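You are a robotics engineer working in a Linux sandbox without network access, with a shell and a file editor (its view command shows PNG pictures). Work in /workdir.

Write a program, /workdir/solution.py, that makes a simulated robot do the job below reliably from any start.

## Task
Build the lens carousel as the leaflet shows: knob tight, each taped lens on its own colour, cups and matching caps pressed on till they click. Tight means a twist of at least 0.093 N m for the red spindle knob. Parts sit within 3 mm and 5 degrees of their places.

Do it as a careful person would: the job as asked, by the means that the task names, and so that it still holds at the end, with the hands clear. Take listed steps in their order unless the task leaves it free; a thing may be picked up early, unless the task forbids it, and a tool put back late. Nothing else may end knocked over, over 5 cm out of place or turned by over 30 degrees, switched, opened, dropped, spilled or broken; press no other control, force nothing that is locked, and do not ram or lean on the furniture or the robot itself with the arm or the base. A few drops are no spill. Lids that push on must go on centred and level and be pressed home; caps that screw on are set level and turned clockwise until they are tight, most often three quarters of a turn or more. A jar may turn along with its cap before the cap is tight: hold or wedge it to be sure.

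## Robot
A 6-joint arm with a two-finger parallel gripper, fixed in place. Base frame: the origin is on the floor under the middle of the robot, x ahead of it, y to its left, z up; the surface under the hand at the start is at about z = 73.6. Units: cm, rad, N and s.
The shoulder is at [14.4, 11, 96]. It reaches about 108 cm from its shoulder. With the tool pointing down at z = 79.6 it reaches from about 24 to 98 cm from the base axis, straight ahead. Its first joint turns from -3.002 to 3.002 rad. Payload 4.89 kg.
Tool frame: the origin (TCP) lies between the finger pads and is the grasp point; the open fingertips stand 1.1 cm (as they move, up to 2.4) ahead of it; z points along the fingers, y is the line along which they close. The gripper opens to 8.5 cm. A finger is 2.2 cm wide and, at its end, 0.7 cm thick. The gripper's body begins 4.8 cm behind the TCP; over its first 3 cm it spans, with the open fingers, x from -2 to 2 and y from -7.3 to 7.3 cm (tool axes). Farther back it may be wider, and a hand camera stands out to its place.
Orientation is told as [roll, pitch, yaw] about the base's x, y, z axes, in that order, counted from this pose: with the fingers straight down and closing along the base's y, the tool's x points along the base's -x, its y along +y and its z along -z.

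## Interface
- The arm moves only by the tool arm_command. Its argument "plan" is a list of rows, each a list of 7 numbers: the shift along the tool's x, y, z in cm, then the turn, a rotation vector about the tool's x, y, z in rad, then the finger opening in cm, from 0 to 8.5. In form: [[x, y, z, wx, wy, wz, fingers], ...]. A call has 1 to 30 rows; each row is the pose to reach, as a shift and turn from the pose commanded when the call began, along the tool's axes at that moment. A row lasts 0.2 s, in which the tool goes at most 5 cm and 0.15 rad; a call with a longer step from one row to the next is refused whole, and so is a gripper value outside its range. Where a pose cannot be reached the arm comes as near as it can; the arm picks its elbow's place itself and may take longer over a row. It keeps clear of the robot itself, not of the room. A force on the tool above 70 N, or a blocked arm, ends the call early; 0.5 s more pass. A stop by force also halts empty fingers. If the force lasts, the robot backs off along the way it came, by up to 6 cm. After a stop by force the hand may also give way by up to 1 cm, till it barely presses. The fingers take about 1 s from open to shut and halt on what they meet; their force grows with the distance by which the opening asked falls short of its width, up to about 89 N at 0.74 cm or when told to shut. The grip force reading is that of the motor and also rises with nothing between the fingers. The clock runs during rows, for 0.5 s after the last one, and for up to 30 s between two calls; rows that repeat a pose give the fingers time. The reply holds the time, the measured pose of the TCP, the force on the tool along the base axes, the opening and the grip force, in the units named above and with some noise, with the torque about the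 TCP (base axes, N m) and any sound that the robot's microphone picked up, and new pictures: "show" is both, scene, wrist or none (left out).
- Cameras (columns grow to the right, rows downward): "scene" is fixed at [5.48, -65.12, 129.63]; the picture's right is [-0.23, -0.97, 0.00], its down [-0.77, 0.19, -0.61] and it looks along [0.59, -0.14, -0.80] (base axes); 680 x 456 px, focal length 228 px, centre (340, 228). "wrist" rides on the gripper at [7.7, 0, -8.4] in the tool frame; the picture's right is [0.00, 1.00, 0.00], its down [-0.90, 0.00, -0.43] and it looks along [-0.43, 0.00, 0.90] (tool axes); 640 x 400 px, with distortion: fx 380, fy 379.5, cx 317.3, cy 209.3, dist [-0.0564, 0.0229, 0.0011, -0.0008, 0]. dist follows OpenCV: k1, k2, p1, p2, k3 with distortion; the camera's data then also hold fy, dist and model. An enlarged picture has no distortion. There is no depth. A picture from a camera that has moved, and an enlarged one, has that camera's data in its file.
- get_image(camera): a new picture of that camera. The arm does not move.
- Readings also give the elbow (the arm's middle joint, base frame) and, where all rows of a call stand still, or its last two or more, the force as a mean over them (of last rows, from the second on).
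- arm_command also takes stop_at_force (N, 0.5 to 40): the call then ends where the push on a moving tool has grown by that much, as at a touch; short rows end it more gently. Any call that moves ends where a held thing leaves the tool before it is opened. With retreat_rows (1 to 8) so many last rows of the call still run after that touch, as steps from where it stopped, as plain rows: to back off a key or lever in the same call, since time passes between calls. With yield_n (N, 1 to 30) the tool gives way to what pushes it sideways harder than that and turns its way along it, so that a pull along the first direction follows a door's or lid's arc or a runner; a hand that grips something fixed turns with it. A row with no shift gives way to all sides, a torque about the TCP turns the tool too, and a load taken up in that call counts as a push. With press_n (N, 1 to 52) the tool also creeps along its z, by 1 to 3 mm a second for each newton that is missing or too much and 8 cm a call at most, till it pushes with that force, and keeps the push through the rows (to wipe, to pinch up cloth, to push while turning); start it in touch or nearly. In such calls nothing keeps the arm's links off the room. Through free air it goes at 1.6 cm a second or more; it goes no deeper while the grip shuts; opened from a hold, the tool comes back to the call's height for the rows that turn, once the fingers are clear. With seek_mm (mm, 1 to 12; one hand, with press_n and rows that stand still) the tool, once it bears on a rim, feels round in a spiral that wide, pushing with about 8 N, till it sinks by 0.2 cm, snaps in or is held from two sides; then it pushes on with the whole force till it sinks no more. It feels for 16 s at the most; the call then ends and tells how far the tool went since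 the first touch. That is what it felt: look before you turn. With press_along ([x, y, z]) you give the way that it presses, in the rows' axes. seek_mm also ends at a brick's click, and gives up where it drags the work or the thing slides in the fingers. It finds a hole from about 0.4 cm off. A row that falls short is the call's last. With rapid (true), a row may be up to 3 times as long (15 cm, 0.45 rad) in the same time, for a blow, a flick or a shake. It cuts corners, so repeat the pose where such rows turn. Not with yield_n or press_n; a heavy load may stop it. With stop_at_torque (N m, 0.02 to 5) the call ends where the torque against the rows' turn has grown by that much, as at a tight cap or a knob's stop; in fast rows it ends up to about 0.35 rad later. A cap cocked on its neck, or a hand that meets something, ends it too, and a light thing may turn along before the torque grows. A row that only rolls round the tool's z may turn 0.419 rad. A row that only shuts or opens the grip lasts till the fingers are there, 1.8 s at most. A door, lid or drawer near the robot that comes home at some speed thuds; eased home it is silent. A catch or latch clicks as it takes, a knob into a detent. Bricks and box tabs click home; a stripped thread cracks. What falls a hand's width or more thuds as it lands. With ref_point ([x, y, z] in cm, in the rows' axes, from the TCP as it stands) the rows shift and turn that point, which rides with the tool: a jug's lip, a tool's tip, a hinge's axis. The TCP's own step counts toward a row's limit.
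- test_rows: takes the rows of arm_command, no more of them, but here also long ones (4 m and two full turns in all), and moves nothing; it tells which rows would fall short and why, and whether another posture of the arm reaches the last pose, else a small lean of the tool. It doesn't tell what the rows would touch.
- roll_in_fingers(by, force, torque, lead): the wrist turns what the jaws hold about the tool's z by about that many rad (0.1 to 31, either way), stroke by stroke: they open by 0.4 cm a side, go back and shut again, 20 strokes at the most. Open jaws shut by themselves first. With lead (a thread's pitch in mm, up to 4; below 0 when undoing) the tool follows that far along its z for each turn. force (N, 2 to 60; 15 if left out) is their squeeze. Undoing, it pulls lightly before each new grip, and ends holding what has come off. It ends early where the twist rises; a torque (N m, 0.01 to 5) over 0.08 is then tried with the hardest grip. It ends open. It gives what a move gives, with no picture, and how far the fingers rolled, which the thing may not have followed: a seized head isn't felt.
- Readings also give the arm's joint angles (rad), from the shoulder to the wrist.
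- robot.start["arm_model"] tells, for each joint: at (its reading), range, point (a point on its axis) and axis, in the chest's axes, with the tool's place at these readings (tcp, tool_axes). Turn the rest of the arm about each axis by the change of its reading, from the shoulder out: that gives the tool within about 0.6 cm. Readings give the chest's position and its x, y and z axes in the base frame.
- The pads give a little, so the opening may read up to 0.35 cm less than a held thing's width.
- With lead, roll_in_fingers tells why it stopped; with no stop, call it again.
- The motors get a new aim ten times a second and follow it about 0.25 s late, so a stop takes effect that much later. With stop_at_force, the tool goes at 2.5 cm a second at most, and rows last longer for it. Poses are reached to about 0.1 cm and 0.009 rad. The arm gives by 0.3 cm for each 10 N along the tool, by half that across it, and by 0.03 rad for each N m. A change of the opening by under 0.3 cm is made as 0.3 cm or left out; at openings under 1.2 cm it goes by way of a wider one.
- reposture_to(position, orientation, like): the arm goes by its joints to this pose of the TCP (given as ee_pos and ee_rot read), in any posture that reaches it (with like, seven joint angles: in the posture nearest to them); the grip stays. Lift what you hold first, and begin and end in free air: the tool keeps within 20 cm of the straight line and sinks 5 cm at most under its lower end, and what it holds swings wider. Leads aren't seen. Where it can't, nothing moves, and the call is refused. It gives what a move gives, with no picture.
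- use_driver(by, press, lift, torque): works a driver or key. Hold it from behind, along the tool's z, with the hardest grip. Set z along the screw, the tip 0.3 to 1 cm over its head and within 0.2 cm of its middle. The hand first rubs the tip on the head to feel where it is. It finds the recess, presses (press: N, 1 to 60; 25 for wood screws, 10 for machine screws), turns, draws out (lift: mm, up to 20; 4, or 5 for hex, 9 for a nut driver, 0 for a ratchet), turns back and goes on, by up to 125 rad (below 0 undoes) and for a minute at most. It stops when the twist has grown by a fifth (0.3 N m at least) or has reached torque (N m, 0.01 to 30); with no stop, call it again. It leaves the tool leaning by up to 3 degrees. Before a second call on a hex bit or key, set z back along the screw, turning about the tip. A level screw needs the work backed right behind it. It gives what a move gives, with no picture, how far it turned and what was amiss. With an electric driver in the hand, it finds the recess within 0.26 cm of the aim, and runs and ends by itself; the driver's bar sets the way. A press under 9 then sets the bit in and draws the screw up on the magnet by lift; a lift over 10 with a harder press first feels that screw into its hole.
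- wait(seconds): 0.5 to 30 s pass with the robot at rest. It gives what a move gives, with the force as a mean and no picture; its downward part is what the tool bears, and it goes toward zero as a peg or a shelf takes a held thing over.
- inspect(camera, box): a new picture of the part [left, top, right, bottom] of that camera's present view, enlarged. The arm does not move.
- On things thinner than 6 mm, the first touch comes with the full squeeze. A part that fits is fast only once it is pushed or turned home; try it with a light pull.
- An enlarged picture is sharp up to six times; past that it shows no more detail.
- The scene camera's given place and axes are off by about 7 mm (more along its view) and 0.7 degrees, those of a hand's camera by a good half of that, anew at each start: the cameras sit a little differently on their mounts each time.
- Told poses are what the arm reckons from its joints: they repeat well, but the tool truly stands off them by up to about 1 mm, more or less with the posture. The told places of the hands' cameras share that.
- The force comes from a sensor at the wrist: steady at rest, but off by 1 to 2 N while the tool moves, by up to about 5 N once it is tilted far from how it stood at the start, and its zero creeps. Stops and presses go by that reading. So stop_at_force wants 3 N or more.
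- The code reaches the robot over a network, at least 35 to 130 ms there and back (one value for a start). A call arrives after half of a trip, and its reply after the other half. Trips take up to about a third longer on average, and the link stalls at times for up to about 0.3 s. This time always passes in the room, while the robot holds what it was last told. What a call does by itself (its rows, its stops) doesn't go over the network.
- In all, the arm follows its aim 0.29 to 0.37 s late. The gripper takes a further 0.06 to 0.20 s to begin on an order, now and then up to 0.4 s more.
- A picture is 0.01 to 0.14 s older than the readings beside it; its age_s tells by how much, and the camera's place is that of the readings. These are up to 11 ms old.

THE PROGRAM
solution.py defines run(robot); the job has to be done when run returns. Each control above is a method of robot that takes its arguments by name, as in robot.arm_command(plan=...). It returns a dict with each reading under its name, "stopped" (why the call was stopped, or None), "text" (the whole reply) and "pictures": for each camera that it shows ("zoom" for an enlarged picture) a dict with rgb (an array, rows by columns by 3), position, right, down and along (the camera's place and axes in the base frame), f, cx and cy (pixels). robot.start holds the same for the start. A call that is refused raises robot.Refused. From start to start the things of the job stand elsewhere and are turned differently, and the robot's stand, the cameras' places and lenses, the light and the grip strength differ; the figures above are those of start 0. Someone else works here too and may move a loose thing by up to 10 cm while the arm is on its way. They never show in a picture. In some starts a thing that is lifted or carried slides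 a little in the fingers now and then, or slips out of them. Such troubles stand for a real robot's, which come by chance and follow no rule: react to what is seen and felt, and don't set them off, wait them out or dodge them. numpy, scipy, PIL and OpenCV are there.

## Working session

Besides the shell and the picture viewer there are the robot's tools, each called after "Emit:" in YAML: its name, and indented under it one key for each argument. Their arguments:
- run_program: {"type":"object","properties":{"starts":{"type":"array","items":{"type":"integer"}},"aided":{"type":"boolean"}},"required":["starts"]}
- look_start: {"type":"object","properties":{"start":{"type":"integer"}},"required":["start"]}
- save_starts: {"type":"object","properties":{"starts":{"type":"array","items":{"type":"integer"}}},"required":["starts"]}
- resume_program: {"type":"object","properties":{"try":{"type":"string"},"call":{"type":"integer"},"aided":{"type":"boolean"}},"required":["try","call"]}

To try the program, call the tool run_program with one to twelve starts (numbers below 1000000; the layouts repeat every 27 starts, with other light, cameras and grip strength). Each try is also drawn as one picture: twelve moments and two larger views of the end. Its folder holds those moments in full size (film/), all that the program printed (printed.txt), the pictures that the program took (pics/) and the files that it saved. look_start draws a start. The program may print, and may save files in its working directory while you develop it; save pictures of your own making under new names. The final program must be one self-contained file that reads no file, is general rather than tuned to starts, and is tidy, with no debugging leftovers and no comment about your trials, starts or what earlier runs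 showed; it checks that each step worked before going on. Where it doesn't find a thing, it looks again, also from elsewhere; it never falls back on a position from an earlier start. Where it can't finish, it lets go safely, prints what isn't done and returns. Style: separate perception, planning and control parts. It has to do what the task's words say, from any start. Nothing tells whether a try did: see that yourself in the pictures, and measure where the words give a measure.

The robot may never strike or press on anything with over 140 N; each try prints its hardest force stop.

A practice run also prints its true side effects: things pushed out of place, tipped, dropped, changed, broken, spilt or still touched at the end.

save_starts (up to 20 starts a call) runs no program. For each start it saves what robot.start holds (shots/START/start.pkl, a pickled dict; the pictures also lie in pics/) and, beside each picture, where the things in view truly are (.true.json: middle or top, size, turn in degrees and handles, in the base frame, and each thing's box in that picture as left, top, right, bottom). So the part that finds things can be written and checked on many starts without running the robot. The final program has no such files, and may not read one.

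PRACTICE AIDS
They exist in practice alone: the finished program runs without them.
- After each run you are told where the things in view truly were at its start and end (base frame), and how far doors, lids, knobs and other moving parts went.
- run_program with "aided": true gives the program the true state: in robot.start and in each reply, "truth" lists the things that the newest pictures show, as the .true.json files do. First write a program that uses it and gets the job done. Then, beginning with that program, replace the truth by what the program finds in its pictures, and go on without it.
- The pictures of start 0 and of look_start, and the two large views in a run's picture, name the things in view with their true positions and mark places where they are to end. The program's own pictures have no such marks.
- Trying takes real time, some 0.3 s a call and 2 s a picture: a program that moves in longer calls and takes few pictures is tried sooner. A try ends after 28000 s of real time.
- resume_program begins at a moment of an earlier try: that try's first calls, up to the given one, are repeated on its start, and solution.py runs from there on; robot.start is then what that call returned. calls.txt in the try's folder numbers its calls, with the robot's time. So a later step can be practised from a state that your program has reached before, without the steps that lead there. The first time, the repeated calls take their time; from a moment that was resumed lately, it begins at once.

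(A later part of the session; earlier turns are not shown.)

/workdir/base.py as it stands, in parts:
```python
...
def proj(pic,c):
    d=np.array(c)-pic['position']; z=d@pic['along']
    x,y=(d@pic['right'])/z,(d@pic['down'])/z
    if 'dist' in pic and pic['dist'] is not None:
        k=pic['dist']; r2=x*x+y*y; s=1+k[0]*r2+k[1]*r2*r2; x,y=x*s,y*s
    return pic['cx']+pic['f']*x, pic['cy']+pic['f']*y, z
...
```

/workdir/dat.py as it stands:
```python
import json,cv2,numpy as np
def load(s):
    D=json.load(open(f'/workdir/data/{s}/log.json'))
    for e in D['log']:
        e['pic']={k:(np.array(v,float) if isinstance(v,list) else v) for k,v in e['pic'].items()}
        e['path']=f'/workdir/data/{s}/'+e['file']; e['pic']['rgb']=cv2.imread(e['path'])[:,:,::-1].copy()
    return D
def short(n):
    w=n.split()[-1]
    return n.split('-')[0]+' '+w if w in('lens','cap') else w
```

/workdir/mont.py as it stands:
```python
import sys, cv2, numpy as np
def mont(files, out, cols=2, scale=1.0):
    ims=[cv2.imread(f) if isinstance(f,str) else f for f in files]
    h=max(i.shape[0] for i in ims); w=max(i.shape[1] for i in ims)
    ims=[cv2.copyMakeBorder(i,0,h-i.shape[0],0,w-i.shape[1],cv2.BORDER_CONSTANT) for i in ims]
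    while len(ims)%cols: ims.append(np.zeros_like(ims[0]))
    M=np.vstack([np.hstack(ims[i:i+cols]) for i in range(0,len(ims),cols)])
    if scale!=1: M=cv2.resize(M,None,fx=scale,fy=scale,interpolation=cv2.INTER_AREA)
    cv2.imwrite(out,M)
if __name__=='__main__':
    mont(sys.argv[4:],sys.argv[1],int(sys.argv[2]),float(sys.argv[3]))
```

View /workdir/tmp/a.png

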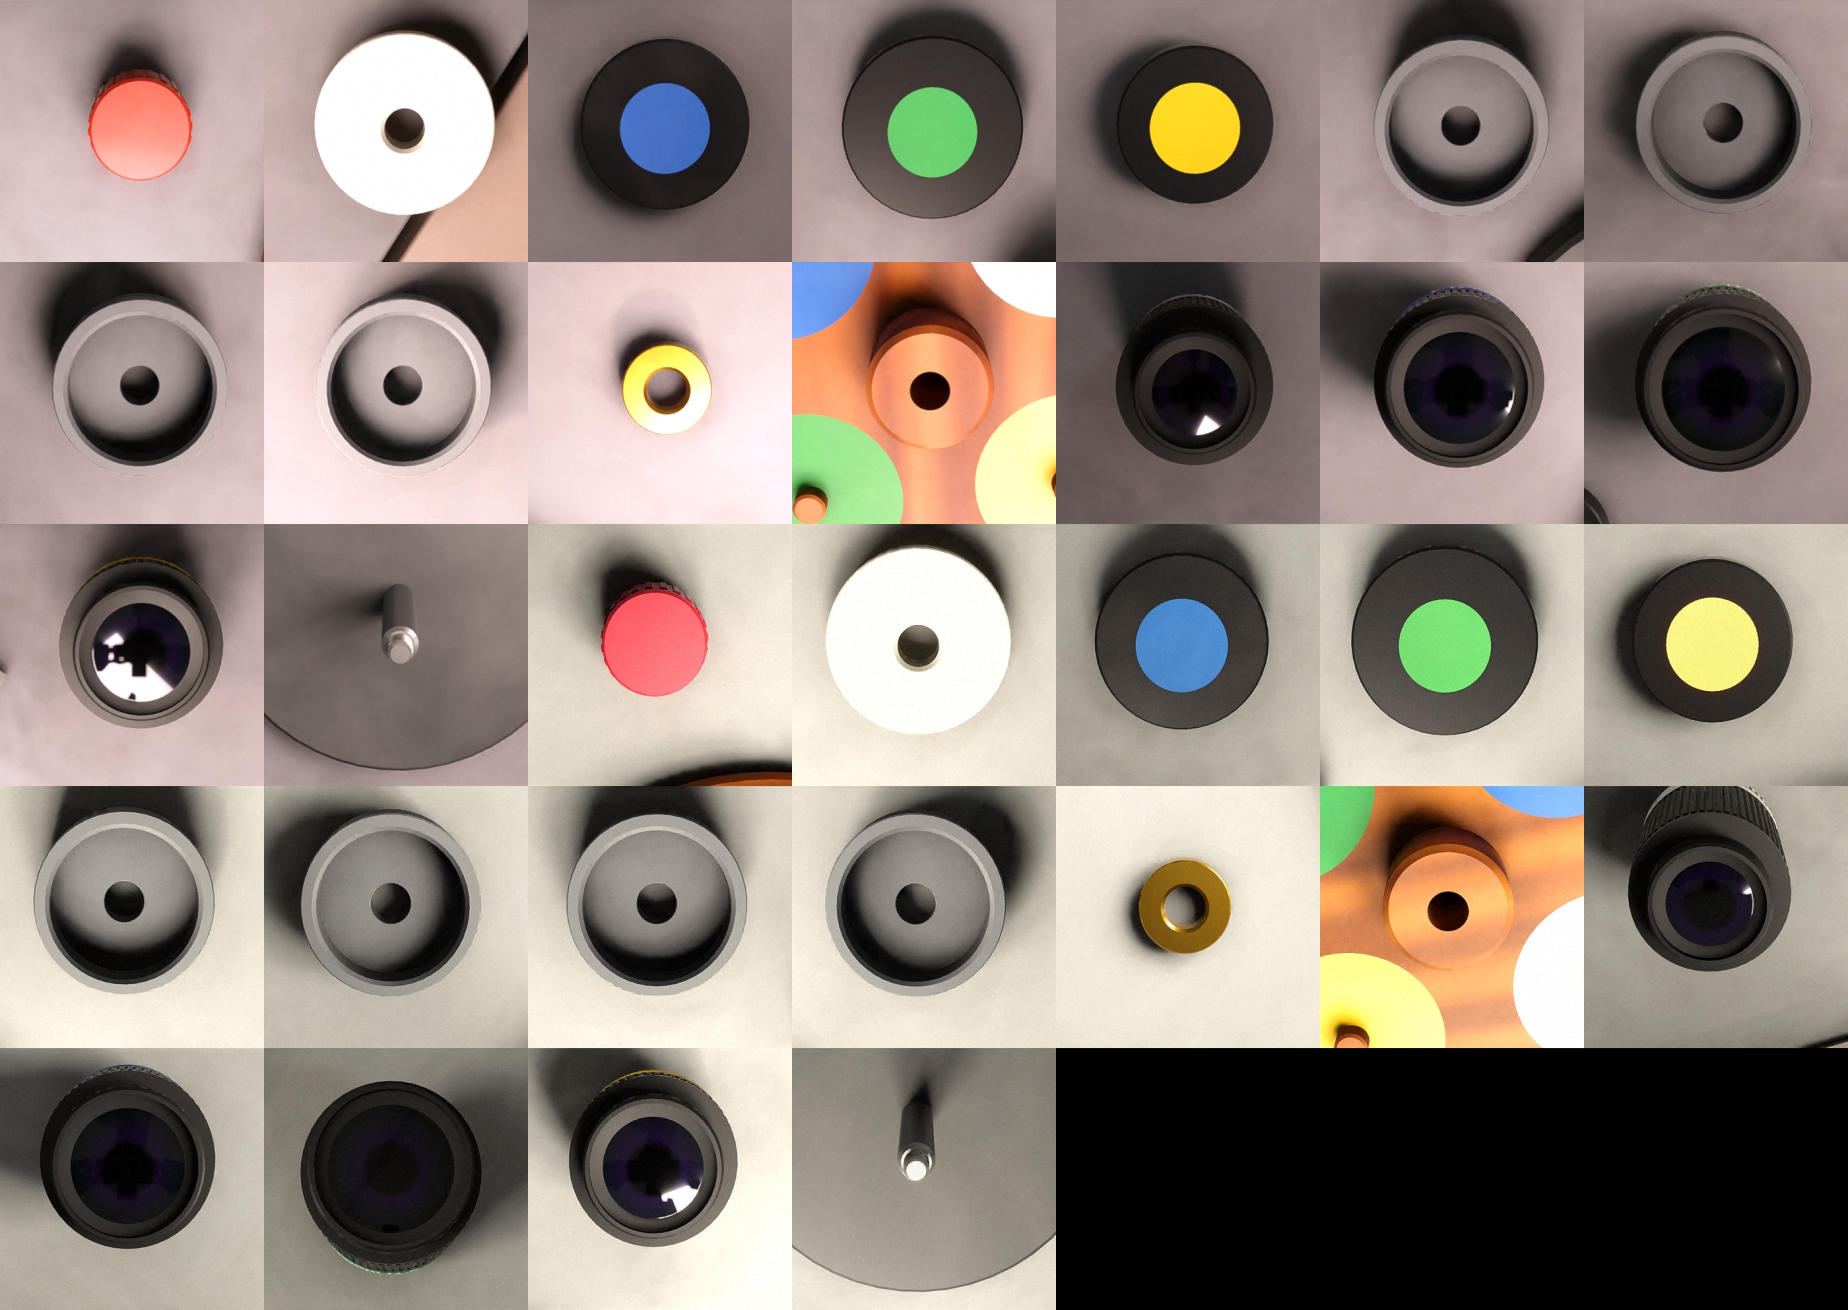

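```bash
cd /workdir; cat > src/a_head.py <<'E'
"""Builds the lens carousel: ring, platter, collar, knob, cups, lenses and caps, in that order.

Lengths are in cm, angles in rad and forces in N. The file has five parts: what is known of the
kit and the hand, perception, planning, control, and the job that ties them together.
"""
import itertools
import math
from dataclasses import dataclass, field, replace

import cv2
import numpy as np
from scipy.optimize import least_squares
from scipy.spatial.transform import Rotation

UP = np.array([0.0, 0.0, 1.0])


class Setback(Exception):
    """A step did not work this time; it may work when it is tried again."""


def turn(vector):
    return Rotation.from_rotvec(vector).as_matrix()


def wrap(angle):
    return (angle + math.pi) % (2 * math.pi) - math.pi


def heading(angle):
    """Level unit vectors for one angle or many."""
    angle = np.asarray(angle, float)
    return np.stack([np.cos(angle), np.sin(angle), np.zeros_like(angle)], -1)


def apart(a, b):
    """Level distance between points."""
    return np.linalg.norm((np.asarray(a) - b)[..., :2], axis=-1)


def at_height(point, z):
    return np.array([point[0], point[1], z], float)


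def ramp(value, low, high):
    return np.clip((value - low) / (high - low), 0.0, 1.0)


def grid(*axes):
    return np.stack(np.meshgrid(*axes, indexing="ij"), -1).reshape(-1, len(axes))


def steps(reach, step):
    count = math.ceil(reach / step - 1e-9)
    return np.arange(-count, count + 1) * step


E
cat > src/b_kit.py <<'E'
# --------------------------------------------------------------------------------------------
# The kit and the hand
# --------------------------------------------------------------------------------------------

class Shape:
    """A turned part.

    section: the corners (radius, height) of its cut; marks: further circles that show on it;
    keys: its boldest circles; paint: (radius, height, colour); grip: the width where it is held,
    and the lowest and highest level of that band.
    """

    CELL = 0.02

    def __init__(self, name, section, keys, paint, marks=(), grip=None):
        self.name, self.keys, self.paint = name, keys, paint
        self.section = np.array(section, float)
        self.circles = [c for c in list(section) + list(marks) if c[0] > 0]
        self.radius, self.height = self.section.max(0)
        self.width, self.band_low, self.band_high = grip or (None, None, None)
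        corners = np.round(np.vstack([self.section]) / self.CELL).astype(np.int32) + [0, 4]
        body = np.zeros(corners.max(0)[::-1] + 5, np.uint8)
        cv2.fillPoly(body, [corners], 1)
        self.core = cv2.erode(body, np.ones((3, 3), np.uint8)).astype(bool)

    def hides(self, points, eye):
        """Which points the body hides from the eye; all in the shape's own frame."""
        rays = eye - points
        rays /= np.linalg.norm(rays, axis=1, keepdims=True)
        size = math.hypot(self.radius, self.height / 2)
        nearest = ((UP * self.height / 2 - points) * rays).sum(1)
        first, last = np.maximum(nearest - size, 0), np.maximum(nearest + size, 0)
        way = first[:, None] + (last - first)[:, None] * np.linspace(0.05, 1, 36) ** 1.5
        probes = points[:, None] + way[..., None] * rays[:, None]
        rows = np.clip(np.rint(probes[..., 2] / self.CELL) + 4, 0, self.core.shape[0] - 1)
        cols = np.minimum(np.rint(apart(probes, 0) / self.CELL), self.core.shape[1] - 1)
        return self.core[rows.astype(int), cols.astype(int)].any(1)

    def outline(self, eye, spacing):
        """Points on the edges that the eye sees, and the edges' directions there."""
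        points, ways = [], []
        for radius, z in self.circles:
            count = max(16, int(2 * math.pi * math.sqrt(2.5 * radius) / spacing))
            angles = np.arange(count) * 2 * math.pi / count
            points.append(radius * heading(angles) + z * UP)
            ways.append(heading(angles + math.pi / 2))
        bearing, distance = math.atan2(eye[1], eye[0]), math.hypot(eye[0], eye[1])
        for (radius, low), (other, high) in zip(self.section, self.section[1:]):
            if radius == other and high - low > 2 * spacing and distance > 1.5 * radius > 0:
                levels = np.arange(low + spacing, high, 2 * spacing)[:, None]
                for side in (-1, 1):
                    flank = heading(bearing + side * math.acos(radius / distance))
                    points.append(radius * flank + levels * UP)
                    ways.append(np.ones_like(levels) * UP)
        points, ways = np.vstack(points), np.vstack(ways)
        seen = ~self.hides(points, eye)
        return points[seen], ways[seen]


def lens_shape(colour, radius, height, front):
    shoulder = height - 0.8
    return Shape(
        f"{colour}-taped lens",
        [(0, 0), (2.2, 0), (2.2, 1.2), (radius, 1.2), (radius, shoulder), (front, shoulder),
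         (front, height), (0, height)],
        keys=[(radius, shoulder), (radius, 1.2)],
        marks=[(radius, 2.3)],
        paint=[(radius + 0.02, 1.8, colour), (radius + 0.02, 3.2, "black")],
        grip=(2 * radius, max(1.7, shoulder - 2.4), shoulder))


def cap_shape(colour, radius):
    return Shape(
        f"{colour}-dotted cap",
        [(0, 0.8), (radius - 0.3, 0.8), (radius - 0.3, 0), (radius, 0), (radius, 1.15), (0, 1.15)],
        keys=[(radius, 1.2), (1.4, 1.2)], marks=[(1.4, 1.17)],
        paint=[(0.4, 1.2, colour), (1.0, 1.2, colour), (1.85, 1.2, "black")],
        grip=(2 * radius, 0.2, 1.15))


FOOT = Shape(
    "foot", [(0, 0), (7.5, 0), (7.5, 1.6), (0.6, 1.6), (0.6, 7.4), (0.4, 7.4), (0.4, 8.3), (0.32, 8.4), (0, 8.4)],
    keys=[(7.4, 1.6)], paint=[(3.0, 1.6, "grey"), (6.0, 1.6, "grey")])
RING = Shape(
    "glide ring", [(0.62, 0), (2.8, 0), (2.8, 1.2), (0.75, 1.2), (0.62, 1.07)],
    keys=[(2.8, 1.2), (0.65, 1.2)], paint=[(1.2, 1.2, "white"), (2.2, 1.2, "white")],
    grip=(5.6, 0.3, 1.2))
PLATTER = Shape(
    "platter", [(0.62, 0), (10.2, 0), (10.2, 1.2), (2.0, 1.2), (2.0, 3.6), (1.8, 3.8), (0.62, 3.8)],
    keys=[(10.2, 1.2)], paint=[(2.6, 1.2, "wood"), (1.3, 3.8, "wood")], grip=(4.0, 1.7, 3.7))
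COLLAR = Shape(
    "collar", [(0.62, 0), (1.4, 0), (1.4, 0.8), (0.73, 0.8), (0.62, 0.69)],
    keys=[(1.4, 0.8), (0.65, 0.8)], paint=[(1.05, 0.8, "brass")], grip=(2.8, 0.18, 0.8))
KNOB = Shape(
    "knob", [(0, 0), (1.6, 0), (1.6, 1.8), (1.5, 2.0), (0, 2.0)],
    keys=[(1.55, 2.0)], paint=[(0.4, 2.0, "red"), (1.1, 2.0, "red")], grip=(3.2, 0.4, 1.9))
CUP = Shape(
    "cup", [(0.62, 0), (2.75, 0), (2.75, 2.1), (2.4, 2.1), (2.25, 1.95), (2.25, 1.0), (0.62, 1.0)],
    keys=[(2.7, 2.0), (2.3, 2.0), (0.62, 1.2)], paint=[(1.3, 1.0, "grey"), (2.5, 2.1, "grey")],
    grip=(5.5, 0.5, 2.1))
COLOURS = ("white", "yellow", "green", "blue")
LENS_SIZES = {"white": (2.55, 7.3, 1.95), "yellow": (2.65, 4.7, 2.15),
              "green": (2.85, 6.6, 2.55), "blue": (2.75, 5.8, 2.35)}
LENS = {c: lens_shape(c, *LENS_SIZES[c]) for c in COLOURS}
CAP = {c: cap_shape(c, LENS_SIZES[c][2] + 0.3) for c in COLOURS}
DISC = {c: Shape(f"{c} disc", [(0, 0), (0.6, 0), (0.6, 0.9), (0.5, 1.0), (0, 1.0)], keys=[],
                 marks=[(3.36, 0.03)], paint=[(3.1, 0.03, c)]) for c in COLOURS}
KIT = [FOOT, RING, PLATTER, COLLAR, KNOB] + 4 * [CUP] + list(LENS.values()) + list(CAP.values())

DISC_CIRCLE = 6.6
FULL_OPEN = 8.5


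@dataclass(eq=False)
class Piece:
    """A shape somewhere: the middle of its underside, and its axes."""
    shape: Shape
    place: np.ndarray
    axes: np.ndarray = field(default_factory=lambda: np.eye(3))
    score: float = 0.0

    @property
    def top(self):
        return self.place + self.axes[:, 2] * self.shape.height

    @property
    def middle(self):
        return (self.place + self.top) / 2

    def to_base(self, points):
        return self.place + points @ self.axes.T

    def to_own(self, points):
        return (points - self.place) @ self.axes


def tool_axes(yaw, lean):
    """Fingers down, the camera on the side away from yaw, the tips leaning toward yaw."""
    return turn(yaw * UP) @ turn([0, -lean, 0]) @ np.diag([-1.0, 1.0, -1.0])


def tip_ahead(opening):
    """How far the fingertips stand ahead of the TCP; they swing on links."""
    def swing(width):
        return math.sqrt(5.715 ** 2 - (width / 2 - 0.5) ** 2)
    return 1.1 + swing(opening) - swing(FULL_OPEN)


def finger_sections(opening, side):
    """Rectangular cuts through one finger from its tip back to the palm, in the tool frame."""
    half, tip = opening / 2, tip_ahead(opening)
    cuts = [(tip, 1.1, half, half + 0.75), (tip - 1.8, 1.1, half, half + 1.0),
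            (tip - 3.8, 1.3, half, half + 2.3), (tip - 4.6, 1.9, half - 0.2, half + 3.05),
            (-7.0, 2.0, 0.5, 6.9)]
    return np.array([[(x, side * y, z) for x in (-wide, wide) for y in (inner, outer)]
                     for z, wide, inner, outer in cuts])


E
cat > src/c_view.py <<'E'
# --------------------------------------------------------------------------------------------
# Perception
# --------------------------------------------------------------------------------------------

class View:
    """A picture of the wrist camera. mount corrects the camera's told place and turn."""

    def __init__(self, picture, tcp, axes, opening, mount):
        self.rgb = np.ascontiguousarray(picture["rgb"], np.uint8)
        self.size = np.array(self.rgb.shape[1::-1])
        self.focal = np.array([picture["f"], picture.get("fy", picture["f"])], float)
        self.centre = np.array([picture["cx"], picture["cy"]], float) - 0.5
        self.distortion = picture.get("dist")
        self.told_eye = np.array(picture["position"], float)
        left, _, right = np.linalg.svd([picture["right"], picture["down"], picture["along"]])
        self.told_axes = left @ right
        self.tcp, self.tool = tcp, axes
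        self.correct(mount)
        self.tones = np.sqrt(self.rgb.astype(np.float32) / 255 + 0.02)
        self.fields = {}
        self.covered = np.zeros(self.rgb.shape[:2], np.uint8)
        for side in (-1, 1):
            cuts = tcp + finger_sections(opening, side) @ axes.T
            for near, far in zip(cuts, cuts[1:]):
                self.cover(np.vstack([near, far]))

    def correct(self, mount):
        self.eye = self.told_eye + mount[:3] @ self.told_axes
        self.axes = turn(mount[3:]) @ self.told_axes

    def cover(self, points):
        """Marks the patch that a convex thing with these corners covers."""
        hull = cv2.convexHull(np.clip(self.pixels(points), -2e4, 2e4).astype(np.int32))
        cv2.fillConvexPoly(self.covered, hull, 1)
        cv2.polylines(self.covered, [hull], True, 1, int(0.03 * self.focal[0]))

    def pixels(self, points):
        local = (points - self.eye) @ self.axes.T
        flat = np.clip(local[..., :2] / np.maximum(local[..., 2:], 0.5), -3, 3)
        if self.distortion is not None:
            k1, k2, p1, p2, k3 = self.distortion
            x, y = flat[..., 0], flat[..., 1]
            r2 = np.minimum(x * x + y * y, 1.5)
            gain = 1 + r2 * (k1 + r2 * (k2 + r2 * k3))
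            flat = np.stack([x * gain + 2 * p1 * x * y + p2 * (r2 + 2 * x * x),
                             y * gain + 2 * p2 * x * y + p1 * (r2 + 2 * y * y)], -1)
        return self.centre + self.focal * flat

    def rays(self, pixels):
        flat = ((np.asarray(pixels, float) - self.centre) / self.focal).reshape(-1, 1, 2)
        if self.distortion is not None:
            flat = cv2.undistortPoints(flat, np.eye(3), np.array(self.distortion, float))
        rays = np.column_stack([flat[:, 0], np.ones(len(flat))]) @ self.axes
        return rays / np.linalg.norm(rays, axis=1, keepdims=True)

    def scale(self, point):
        """Pixels per cm at a point."""
        return self.focal[0] / max((point - self.eye) @ self.axes[2], 0.5)

    def shows(self, pixels):
        inside = ((pixels > 2) & (pixels < self.size - 3)).all(-1)
        index = np.clip(pixels, 0, self.size - 1).astype(int)
        return inside & (self.covered[index[..., 1], index[..., 0]] == 0)

    def field(self, blur):
        blur = max(1.0, round(blur))
        if blur not in self.fields:
            self.fields[blur] = edge_field(self.tones, blur)
        return self.fields[blur]


def sample(image, pixels):
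    """Values of an image at a table of pixels."""
    return cv2.remap(image, pixels.astype(np.float32), None, cv2.INTER_LINEAR,
                     borderMode=cv2.BORDER_REPLICATE)


def edge_field(tones, blur, valid=None):
    """Edge normals as vectors of twice their angle, near unit length where the edge is clear."""
    smooth = cv2.GaussianBlur(tones, (0, 0), blur)
    gx, gy = (cv2.Sobel(smooth, cv2.CV_32F, *order, scale=1 / 8) for order in ((1, 0), (0, 1)))
    xx, yy, xy = (np.einsum("ijk,ijk->ij", a, b) for a, b in ((gx, gx), (gy, gy), (gx, gy)))
    power = xx + yy
    grain = np.median((power if valid is None else power[valid]).ravel()[::7])
    floor = 2 * grain + (0.006 / blur) ** 2 + 0.35 * cv2.GaussianBlur(power, (0, 0), 3 * blur)
    return np.dstack([xx - yy, 2 * xy]) / (power + floor)[..., None]


def visible_outline(view, piece, others=(), spacing=0.3):
    """The piece's edges that show in the view, in its own frame, and their share of all."""
    points, ways = piece.shape.outline(piece.to_own(view.eye), spacing)
    seen = unhidden(view, piece.to_base(points), others)
    return points[seen], ways[seen], seen.mean()


def unhidden(view, points, others):
    seen = view.shows(view.pixels(points))
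    for other in others:
        seen &= ~other.shape.hides(other.to_own(points), other.to_own(view.eye))
    return seen


def edge_normals(view, points, ways):
    along = view.pixels(points + 0.02 * ways) - view.pixels(points)
    along /= np.linalg.norm(along, axis=-1, keepdims=True) + 1e-12
    return np.stack([along[..., 1], -along[..., 0]], -1)


def edge_scores(view, piece, shifts, detail, others=()):
    """How well the picture's edges match the piece's, for each shift of it; and the share seen."""
    points, ways, share = visible_outline(view, piece, others, 0.4)
    if len(points) < 12:
        return np.zeros(len(shifts)), 0.0
    points = piece.to_base(points)
    nx, ny = edge_normals(view, points, ways @ piece.axes.T).T
    found = sample(view.field(detail * view.scale(piece.middle)), view.pixels(points + shifts[:, None]))
    return (found[..., 0] * (nx * nx - ny * ny) + found[..., 1] * 2 * nx * ny).mean(1), share


def slide_to_fit(view, piece, reach, step=0.1, others=()):
    """The piece where it matches best within reach on its level, and the share of it that shows."""
    shifts = grid(steps(reach, step), steps(reach, step), [0.0])
    scores, share = edge_scores(view, piece, shifts, 0.6 * step, others)
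    best = scores.argmax()
    return replace(piece, place=piece.place + shifts[best], score=scores[best]), share


def nearest_edges(view, piece, reach, others):
    """Pairs outline points with the strongest edge within reach pixels across the outline."""
    points, ways, _ = visible_outline(view, piece, others, 0.15)
    if len(points) == 0:
        return points, np.zeros((0, 2)), np.zeros((0, 2))
    base = piece.to_base(points)
    pixels, normals = view.pixels(base), edge_normals(view, base, ways @ piece.axes.T)
    offsets = steps(reach + 1.5, 0.5)
    strips = pixels[:, None] + normals[:, None] * offsets[:, None]
    beside = (normals[:, ::-1] * [1, -1])[:, None]
    tones = sum(sample(view.tones, strips + k * beside) for k in (-2, -1, 0, 1, 2)) / 5
    slope = np.linalg.norm(tones[:, 4:] + tones[:, 3:-1] - tones[:, 1:-3] - tones[:, :-4], axis=2)
    peaks = (slope[:, 1:-1] >= slope[:, :-2]) & (slope[:, 1:-1] > slope[:, 2:])
    best, rows = (slope[:, 1:-1] * peaks).argmax(1), np.arange(len(points))
    before, peak, after = (slope[rows, best + k] for k in range(3))
    offset = offsets[best + 3] + 0.25 * (after - before) / np.maximum(2 * peak - before - after, 1e-9)
    weight = np.sqrt(ramp(peak, 0.02, 0.15)) * peaks[rows, best]
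    good = weight > 0
    return points[good], (pixels + normals * offset[:, None])[good], (normals * weight[:, None])[good]


def adjust(scene, spread, reaches=(4, 2.5, 1.5, 1.5), others=()):
    """Finds the small unknowns that lay outlines on edges.

    scene(unknowns) gives pairs of a view and a piece; spread is each unknown's likely size.
    """
    unknowns = np.zeros(len(spread))
    for reach in reaches:
        matches = [nearest_edges(view, piece, reach, others) for view, piece in scene(unknowns)]

        def misses(trial):
            gaps = [((view.pixels(piece.to_base(points)) - edges) * normals).sum(1)
                    for (view, piece), (points, edges, normals) in zip(scene(trial), matches)]
            gaps = np.concatenate(gaps) * 3 / reach
            return np.concatenate([np.sign(gaps) * np.sqrt(np.log1p(gaps ** 2)), trial / spread])

        unknowns = least_squares(misses, unknowns, x_scale=spread, max_nfev=12).x
    return unknowns


def pin_down(view, piece, reach, others=()):
    """The exact place, on its level, of a piece that is within reach of where it is thought."""
    rough, _ = slide_to_fit(view, piece, reach, 0.08, others)

    def scene(shift):
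        return [(view, replace(rough, place=rough.place + [*shift, 0]))]

    exact = scene(adjust(scene, np.array([0.2, 0.2]), others=others))[0][1]
    return slide_to_fit(view, exact, 0, 0.05, others)[0]


def calibrate(views, pieces):
    """The camera's mount, the table's height and the pieces' places from views all round them."""
    mount = np.zeros(6)
    places = np.array([piece.place for piece in pieces])
    spread = np.concatenate([[0.5] * 3, [0.01] * 3, [1.0], np.ones(2 * len(pieces))])

    def unpack(unknowns):
        shifts = np.column_stack([unknowns[7:].reshape(-1, 2), np.full(len(pieces), unknowns[6])])
        for view in views:
            view.correct(mount + unknowns[:6])
        return [replace(piece, place=place) for piece, place in zip(pieces, places + shifts)]

    for reach in (1.6, 0.5):
        sightings = []
        for view, (index, piece) in itertools.product(views, enumerate(unpack(0 * spread))):
            found, share = slide_to_fit(view, piece, reach)
            if share > 0.8 and found.score > 0.25:
                sightings.append((view, index, view.pixels(found.top), view.scale(found.top)))

        def misses(unknowns):
            moved = unpack(unknowns)
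            gaps = [(view.pixels(moved[index].top) - pixel) / scale / 0.05
                    for view, index, pixel, scale in sightings]
            return np.concatenate(gaps + [unknowns / spread])

        unknowns = least_squares(misses, 0 * spread, x_scale=spread, loss="soft_l1").x
        places = np.array([piece.place for piece in unpack(unknowns)])
        mount = mount + unknowns[:6]

    def scene(unknowns):
        moved = unpack(unknowns)
        return [(view, moved[index]) for view, index, _, _ in sightings]

    unknowns = adjust(scene, spread, (2.5, 1.5, 1.5))
    scores = [slide_to_fit(view, piece, 0, 0.05)[0].score for view, piece in scene(unknowns)]
    return mount + unknowns[:6], unpack(unknowns), scores


E
cat > build.sh <<'E'
cd /workdir; cat src/[a-z]_*.py > sol.py
E
cat >> dat.py <<'E'
import sol
from sol import *
SH={'foot':FOOT,'ring':RING,'platter':PLATTER,'collar':COLLAR,'knob':KNOB,'cup':CUP,**{c+' lens':LENS[c] for c in COLOURS},**{c+' cap':CAP[c] for c in COLOURS}}
def mk(e,m=np.zeros(6)):
    r=e['reply']; return View(e['pic'],np.array(r['ee_pos']),Rotation.from_euler('xyz',r['ee_rot']).as_matrix()@np.diag([-1.,1,-1]),r['gripper_width'],m)
def draw(v,pieces,others=()):
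    im=v.rgb[:,:,::-1].copy(); im[cv2.morphologyEx(v.covered,cv2.MORPH_GRADIENT,np.ones((2,2)))>0]=(255,255,0)
    for p in pieces:
        for u in v.pixels(p.to_base(visible_outline(v,p,others)[0])): cv2.circle(im,(int(round(u[0])),int(round(u[1]))),0,(255,0,255),-1)
    return im
STARTS=(1,3,4,8,9,12,16)
E
cat > t_cal.py <<'E'
from dat import *
import time
np.set_printoptions(precision=3,suppress=True,linewidth=200)
for s in STARTS:
    D=load(s); E=[e for e in D['log'] if e['kind']=='cal']; c=E[0]['centre']
    for mode in ('zoom','wrist'):
        t=time.time(); V=[mk(e) for e in E if e['cam']==mode]
        P=[Piece(SH[short(E[0]['name'])],at_height(c,73.6)+[0.3,0.2,0])]
        if mode=='wrist': P=[Piece(SH[short(x['name'])],at_height(x['centre'],73.6)) for x in D['truth'] if apart(x['centre'],np.array(c))<20 and short(x['name']).split()[-1] in('cap','cup','ring','knob')]
        m,p,sc=calibrate(V,P)
        print(s,mode,len(P),short(E[0]['name']),m[:3],m[3:]*1000,'z %.2f'%(p[0].place[2]-D['z0']),len(sc),np.round(np.percentile(sc,[0,50]),2),'%.1fs'%(time.time()-t))
        if mode=='zoom': np.save(f'data/{s}/m.npy',np.r_[m,p[0].place[2]])
E
sh build.sh; python3 t_cal.py
```

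```text
1 zoom 1 cup [0.315 0.101 0.005] [-0.356  3.061 -0.885] z 0.03 8 [0.52 0.62] 0.4s
1 wrist 3 cup [ 0.328  0.036 -0.046] [3.068 3.295 0.032] z 0.05 19 [0.57 0.67] 0.8s
3 zoom 1 cup [-0.146 -0.031 -0.017] [0.76  3.126 0.115] z -0.03 8 [0.56 0.6 ] 0.4s
3 wrist 3 cup [-0.133 -0.051 -0.062] [2.246 3.267 0.222] z -0.02 15 [0.54 0.58] 0.8s
4 zoom 1 cup [ 0.582 -0.373  0.04 ] [1.603 6.34  1.729] z 0.03 8 [0.55 0.65] 0.4s
4 wrist 3 cup [ 0.57  -0.397  0.036] [2.241 5.82  1.075] z 0.01 16 [0.58 0.63] 0.8s
8 zoom 1 cup [0.169 0.254 0.272] [ 3.111 -0.395 -0.603] z 0.05 8 [0.3  0.58] 0.4s
8 wrist 3 cup [0.107 0.214 0.275] [ 4.416 -2.902  0.415] z 0.08 19 [0.53 0.63] 0.9s
9 zoom 1 cup [0.126 0.018 0.479] [-6.571 -0.634 -3.334] z -0.05 8 [0.51 0.6 ] 0.4s
9 wrist 4 cup [ 0.146 -0.019  0.462] [-4.767  0.237 -2.246] z -0.04 26 [0.56 0.67] 1.7s
12 zoom 1 cup [ 0.318 -0.192 -0.555] [ 1.807 -3.668  0.419] z 0.02 8 [0.58 0.65] 0.4s
12 wrist 4 cup [ 0.301 -0.198 -0.629] [ 2.688 -4.165 -1.116] z 0.03 21 [0.44 0.59] 1.2s
16 zoom 1 cup [ 0.222 -0.065 -1.163] [4.142 6.129 1.925] z 0.01 8 [0.56 0.62] 0.4s
16 wrist 3 cup [ 0.217 -0.063 -1.168] [4.225 6.213 1.651] z 0.01 20 [0.53 0.6 ] 0.9s
```

```bash
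cd /workdir; cat > t_prof.py <<'E'
from dat import *
from mont import mont
import collections
acc=collections.defaultdict(list)
for s in STARTS:
    D=load(s); m=np.load(f'data/{s}/m.npy')
    for e in D['log']:
        if e['cam']=='zoom':
            v=mk(e,m[:6]); n=short(e['name']); p=pin_down(v,Piece(SH[n],at_height(e['centre'],m[6])),0.3); acc[n].append((v,p,p.place[:2]-e['centre'][:2]))
ims=[]
for n,L in acc.items():
    sh=SH[n]; print(n,len(L),'score %.2f..%.2f'%(min(p.score for v,p,d in L),max(p.score for v,p,d in L)),'max err %.2f'%max(np.hypot(*d) for v,p,d in L))
    rs=np.arange(0.1,3.1,0.01); zs=sh.height+np.arange(0.3,-1.5,-0.01); A=np.zeros((len(zs),len(rs))); a=np.arange(48)*2*np.pi/48
    for v,p,d in L[-30:]:
        f=v.field(1); nx,ny=edge_normals(v,p.top+2*heading(a),heading(a+np.pi/2)).T
        for i,z in enumerate(zs):
            q=sample(f,v.pixels(p.place+z*UP+rs[:,None,None]*heading(a))); A[i]+=(q[...,0]*(nx*nx-ny*ny)+q[...,1]*2*nx*ny).mean(1)/len(L[-30:])
    pk=(A==cv2.dilate(A,np.ones((41,7))))&(A>0.3); print('   ',[(round(float(rs[j]),2),round(float(zs[i]),2),round(float(A[i,j]),2)) for j,i in zip(*np.nonzero(pk.T))])
    im=cv2.applyColorMap((np.clip(A/0.8,0,1)*255).astype(np.uint8),cv2.COLORMAP_INFERNO)
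    for r,z in sh.circles: cv2.circle(im,(int((r-0.1)*100),int((sh.height+0.3-z)*100)),2,(0,255,0),1)
    cv2.putText(im,n,(3,14),0,0.5,(255,255,255)); ims.append(im)
mont(ims,'tmp/a.png',4,1.4)
E
python3 t_prof.py
```

```text
cup 80 score 0.54..0.71 max err 0.14
    [(0.63, 0.98, 0.84), (2.27, 1.97, 0.8), (2.28, 0.97, 0.47), (2.4, 2.09, 0.73), (2.65, 0.84, 0.33), (2.66, 1.29, 0.34), (2.7, 2.07, 0.64), (2.78, 0.61, 0.33), (2.79, 0.99, 0.33), (2.86, 1.57, 0.31)]
green lens 7 score 0.57..0.66 max err 0.18
    [(0.83, 6.4, 0.35), (1.95, 6.37, 0.68), (2.24, 5.41, 0.3), (2.33, 5.11, 0.31), (2.34, 6.64, 0.63), (2.45, 6.28, 0.49), (2.47, 6.57, 0.48), (2.48, 6.9, 0.52), (2.51, 6.11, 0.46), (2.55, 6.69, 0.49), (2.57, 5.93, 0.5), (2.61, 6.56, 0.39), (2.8, 5.25, 0.39), (2.84, 5.85, 0.82), (2.87, 5.11, 0.4)]
green cap 7 score 0.73..0.83 max err 0.10
    [(1.4, 1.18, 0.89), (2.77, 1.33, 0.67), (2.84, 1.09, 0.86)]
blue cap 7 score 0.66..0.82 max err 0.11
    [(1.4, 1.19, 0.88), (2.65, 1.08, 0.83)]
yellow cap 7 score 0.69..0.82 max err 0.15
    [(1.41, 1.17, 0.89), (2.38, 1.32, 0.6), (2.45, 1.07, 0.82)]
blue lens 6 score 0.55..0.66 max err 0.10
    [(0.81, 5.68, 0.48), (1.75, 5.57, 0.8), (2.03, 4.61, 0.32), (2.12, 4.31, 0.35), (2.14, 5.82, 0.71), (2.24, 5.52, 0.59), (2.27, 5.8, 0.63), (2.35, 5.76, 0.47), (2.36, 5.12, 0.53), (2.44, 5.99, 0.3), (2.51, 4.62, 0.32), (2.74, 5.05, 0.77)]
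white lens 7 score 0.51..0.69 max err 0.11
    [(1.35, 7.08, 0.74), (1.75, 7.3, 0.62), (1.83, 6.08, 0.3), (1.84, 6.93, 0.5), (1.87, 7.29, 0.61), (1.95, 7.25, 0.54), (1.96, 6.59, 0.5), (1.97, 6.91, 0.45), (2.07, 6.19, 0.31), (2.54, 6.55, 0.75)]
foot 6 score 0.38..0.54 max err 0.16
    [(0.31, 8.52, 0.74), (0.39, 8.29, 0.38), (0.46, 8.04, 0.4), (0.5, 7.93, 0.4), (0.61, 7.54, 0.54)]
yellow lens 6 score 0.53..0.67 max err 0.16
    [(0.8, 4.5, 0.39), (1.55, 4.47, 0.74), (1.93, 3.21, 0.33), (1.94, 4.72, 0.71), (2.04, 4.37, 0.57), (2.07, 4.68, 0.66), (2.15, 4.65, 0.49), (2.16, 3.98, 0.52), (2.24, 3.66, 0.4), (2.29, 3.49, 0.4), (2.64, 3.94, 0.75)]
platter 6 score 0.67..0.81 max err 0.14
    [(0.62, 3.81, 0.88), (1.8, 3.8, 0.79), (2.0, 3.61, 0.76), (2.16, 2.87, 0.32)]
ring 6 score 0.66..0.75 max err 0.13
    [(0.56, 0.57, 0.63), (0.63, 1.1, 0.88), (0.69, 1.5, 0.62), (2.79, 1.23, 0.86), (3.02, 0.51, 0.37)]
collar 6 score 0.66..0.72 max err 0.12
    [(0.48, -0.66, 0.32), (0.59, 0.35, 0.63), (0.63, 0.69, 0.7), (0.63, 0.13, 0.63), (0.69, 0.43, 0.58), (0.74, 0.79, 0.79), (1.4, 0.79, 0.78)]
knob 6 score 0.47..0.59 max err 0.12
    [(1.52, 2.05, 0.63), (1.6, 1.97, 0.59), (1.68, 0.57, 0.31), (1.72, 1.28, 0.47)]
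```

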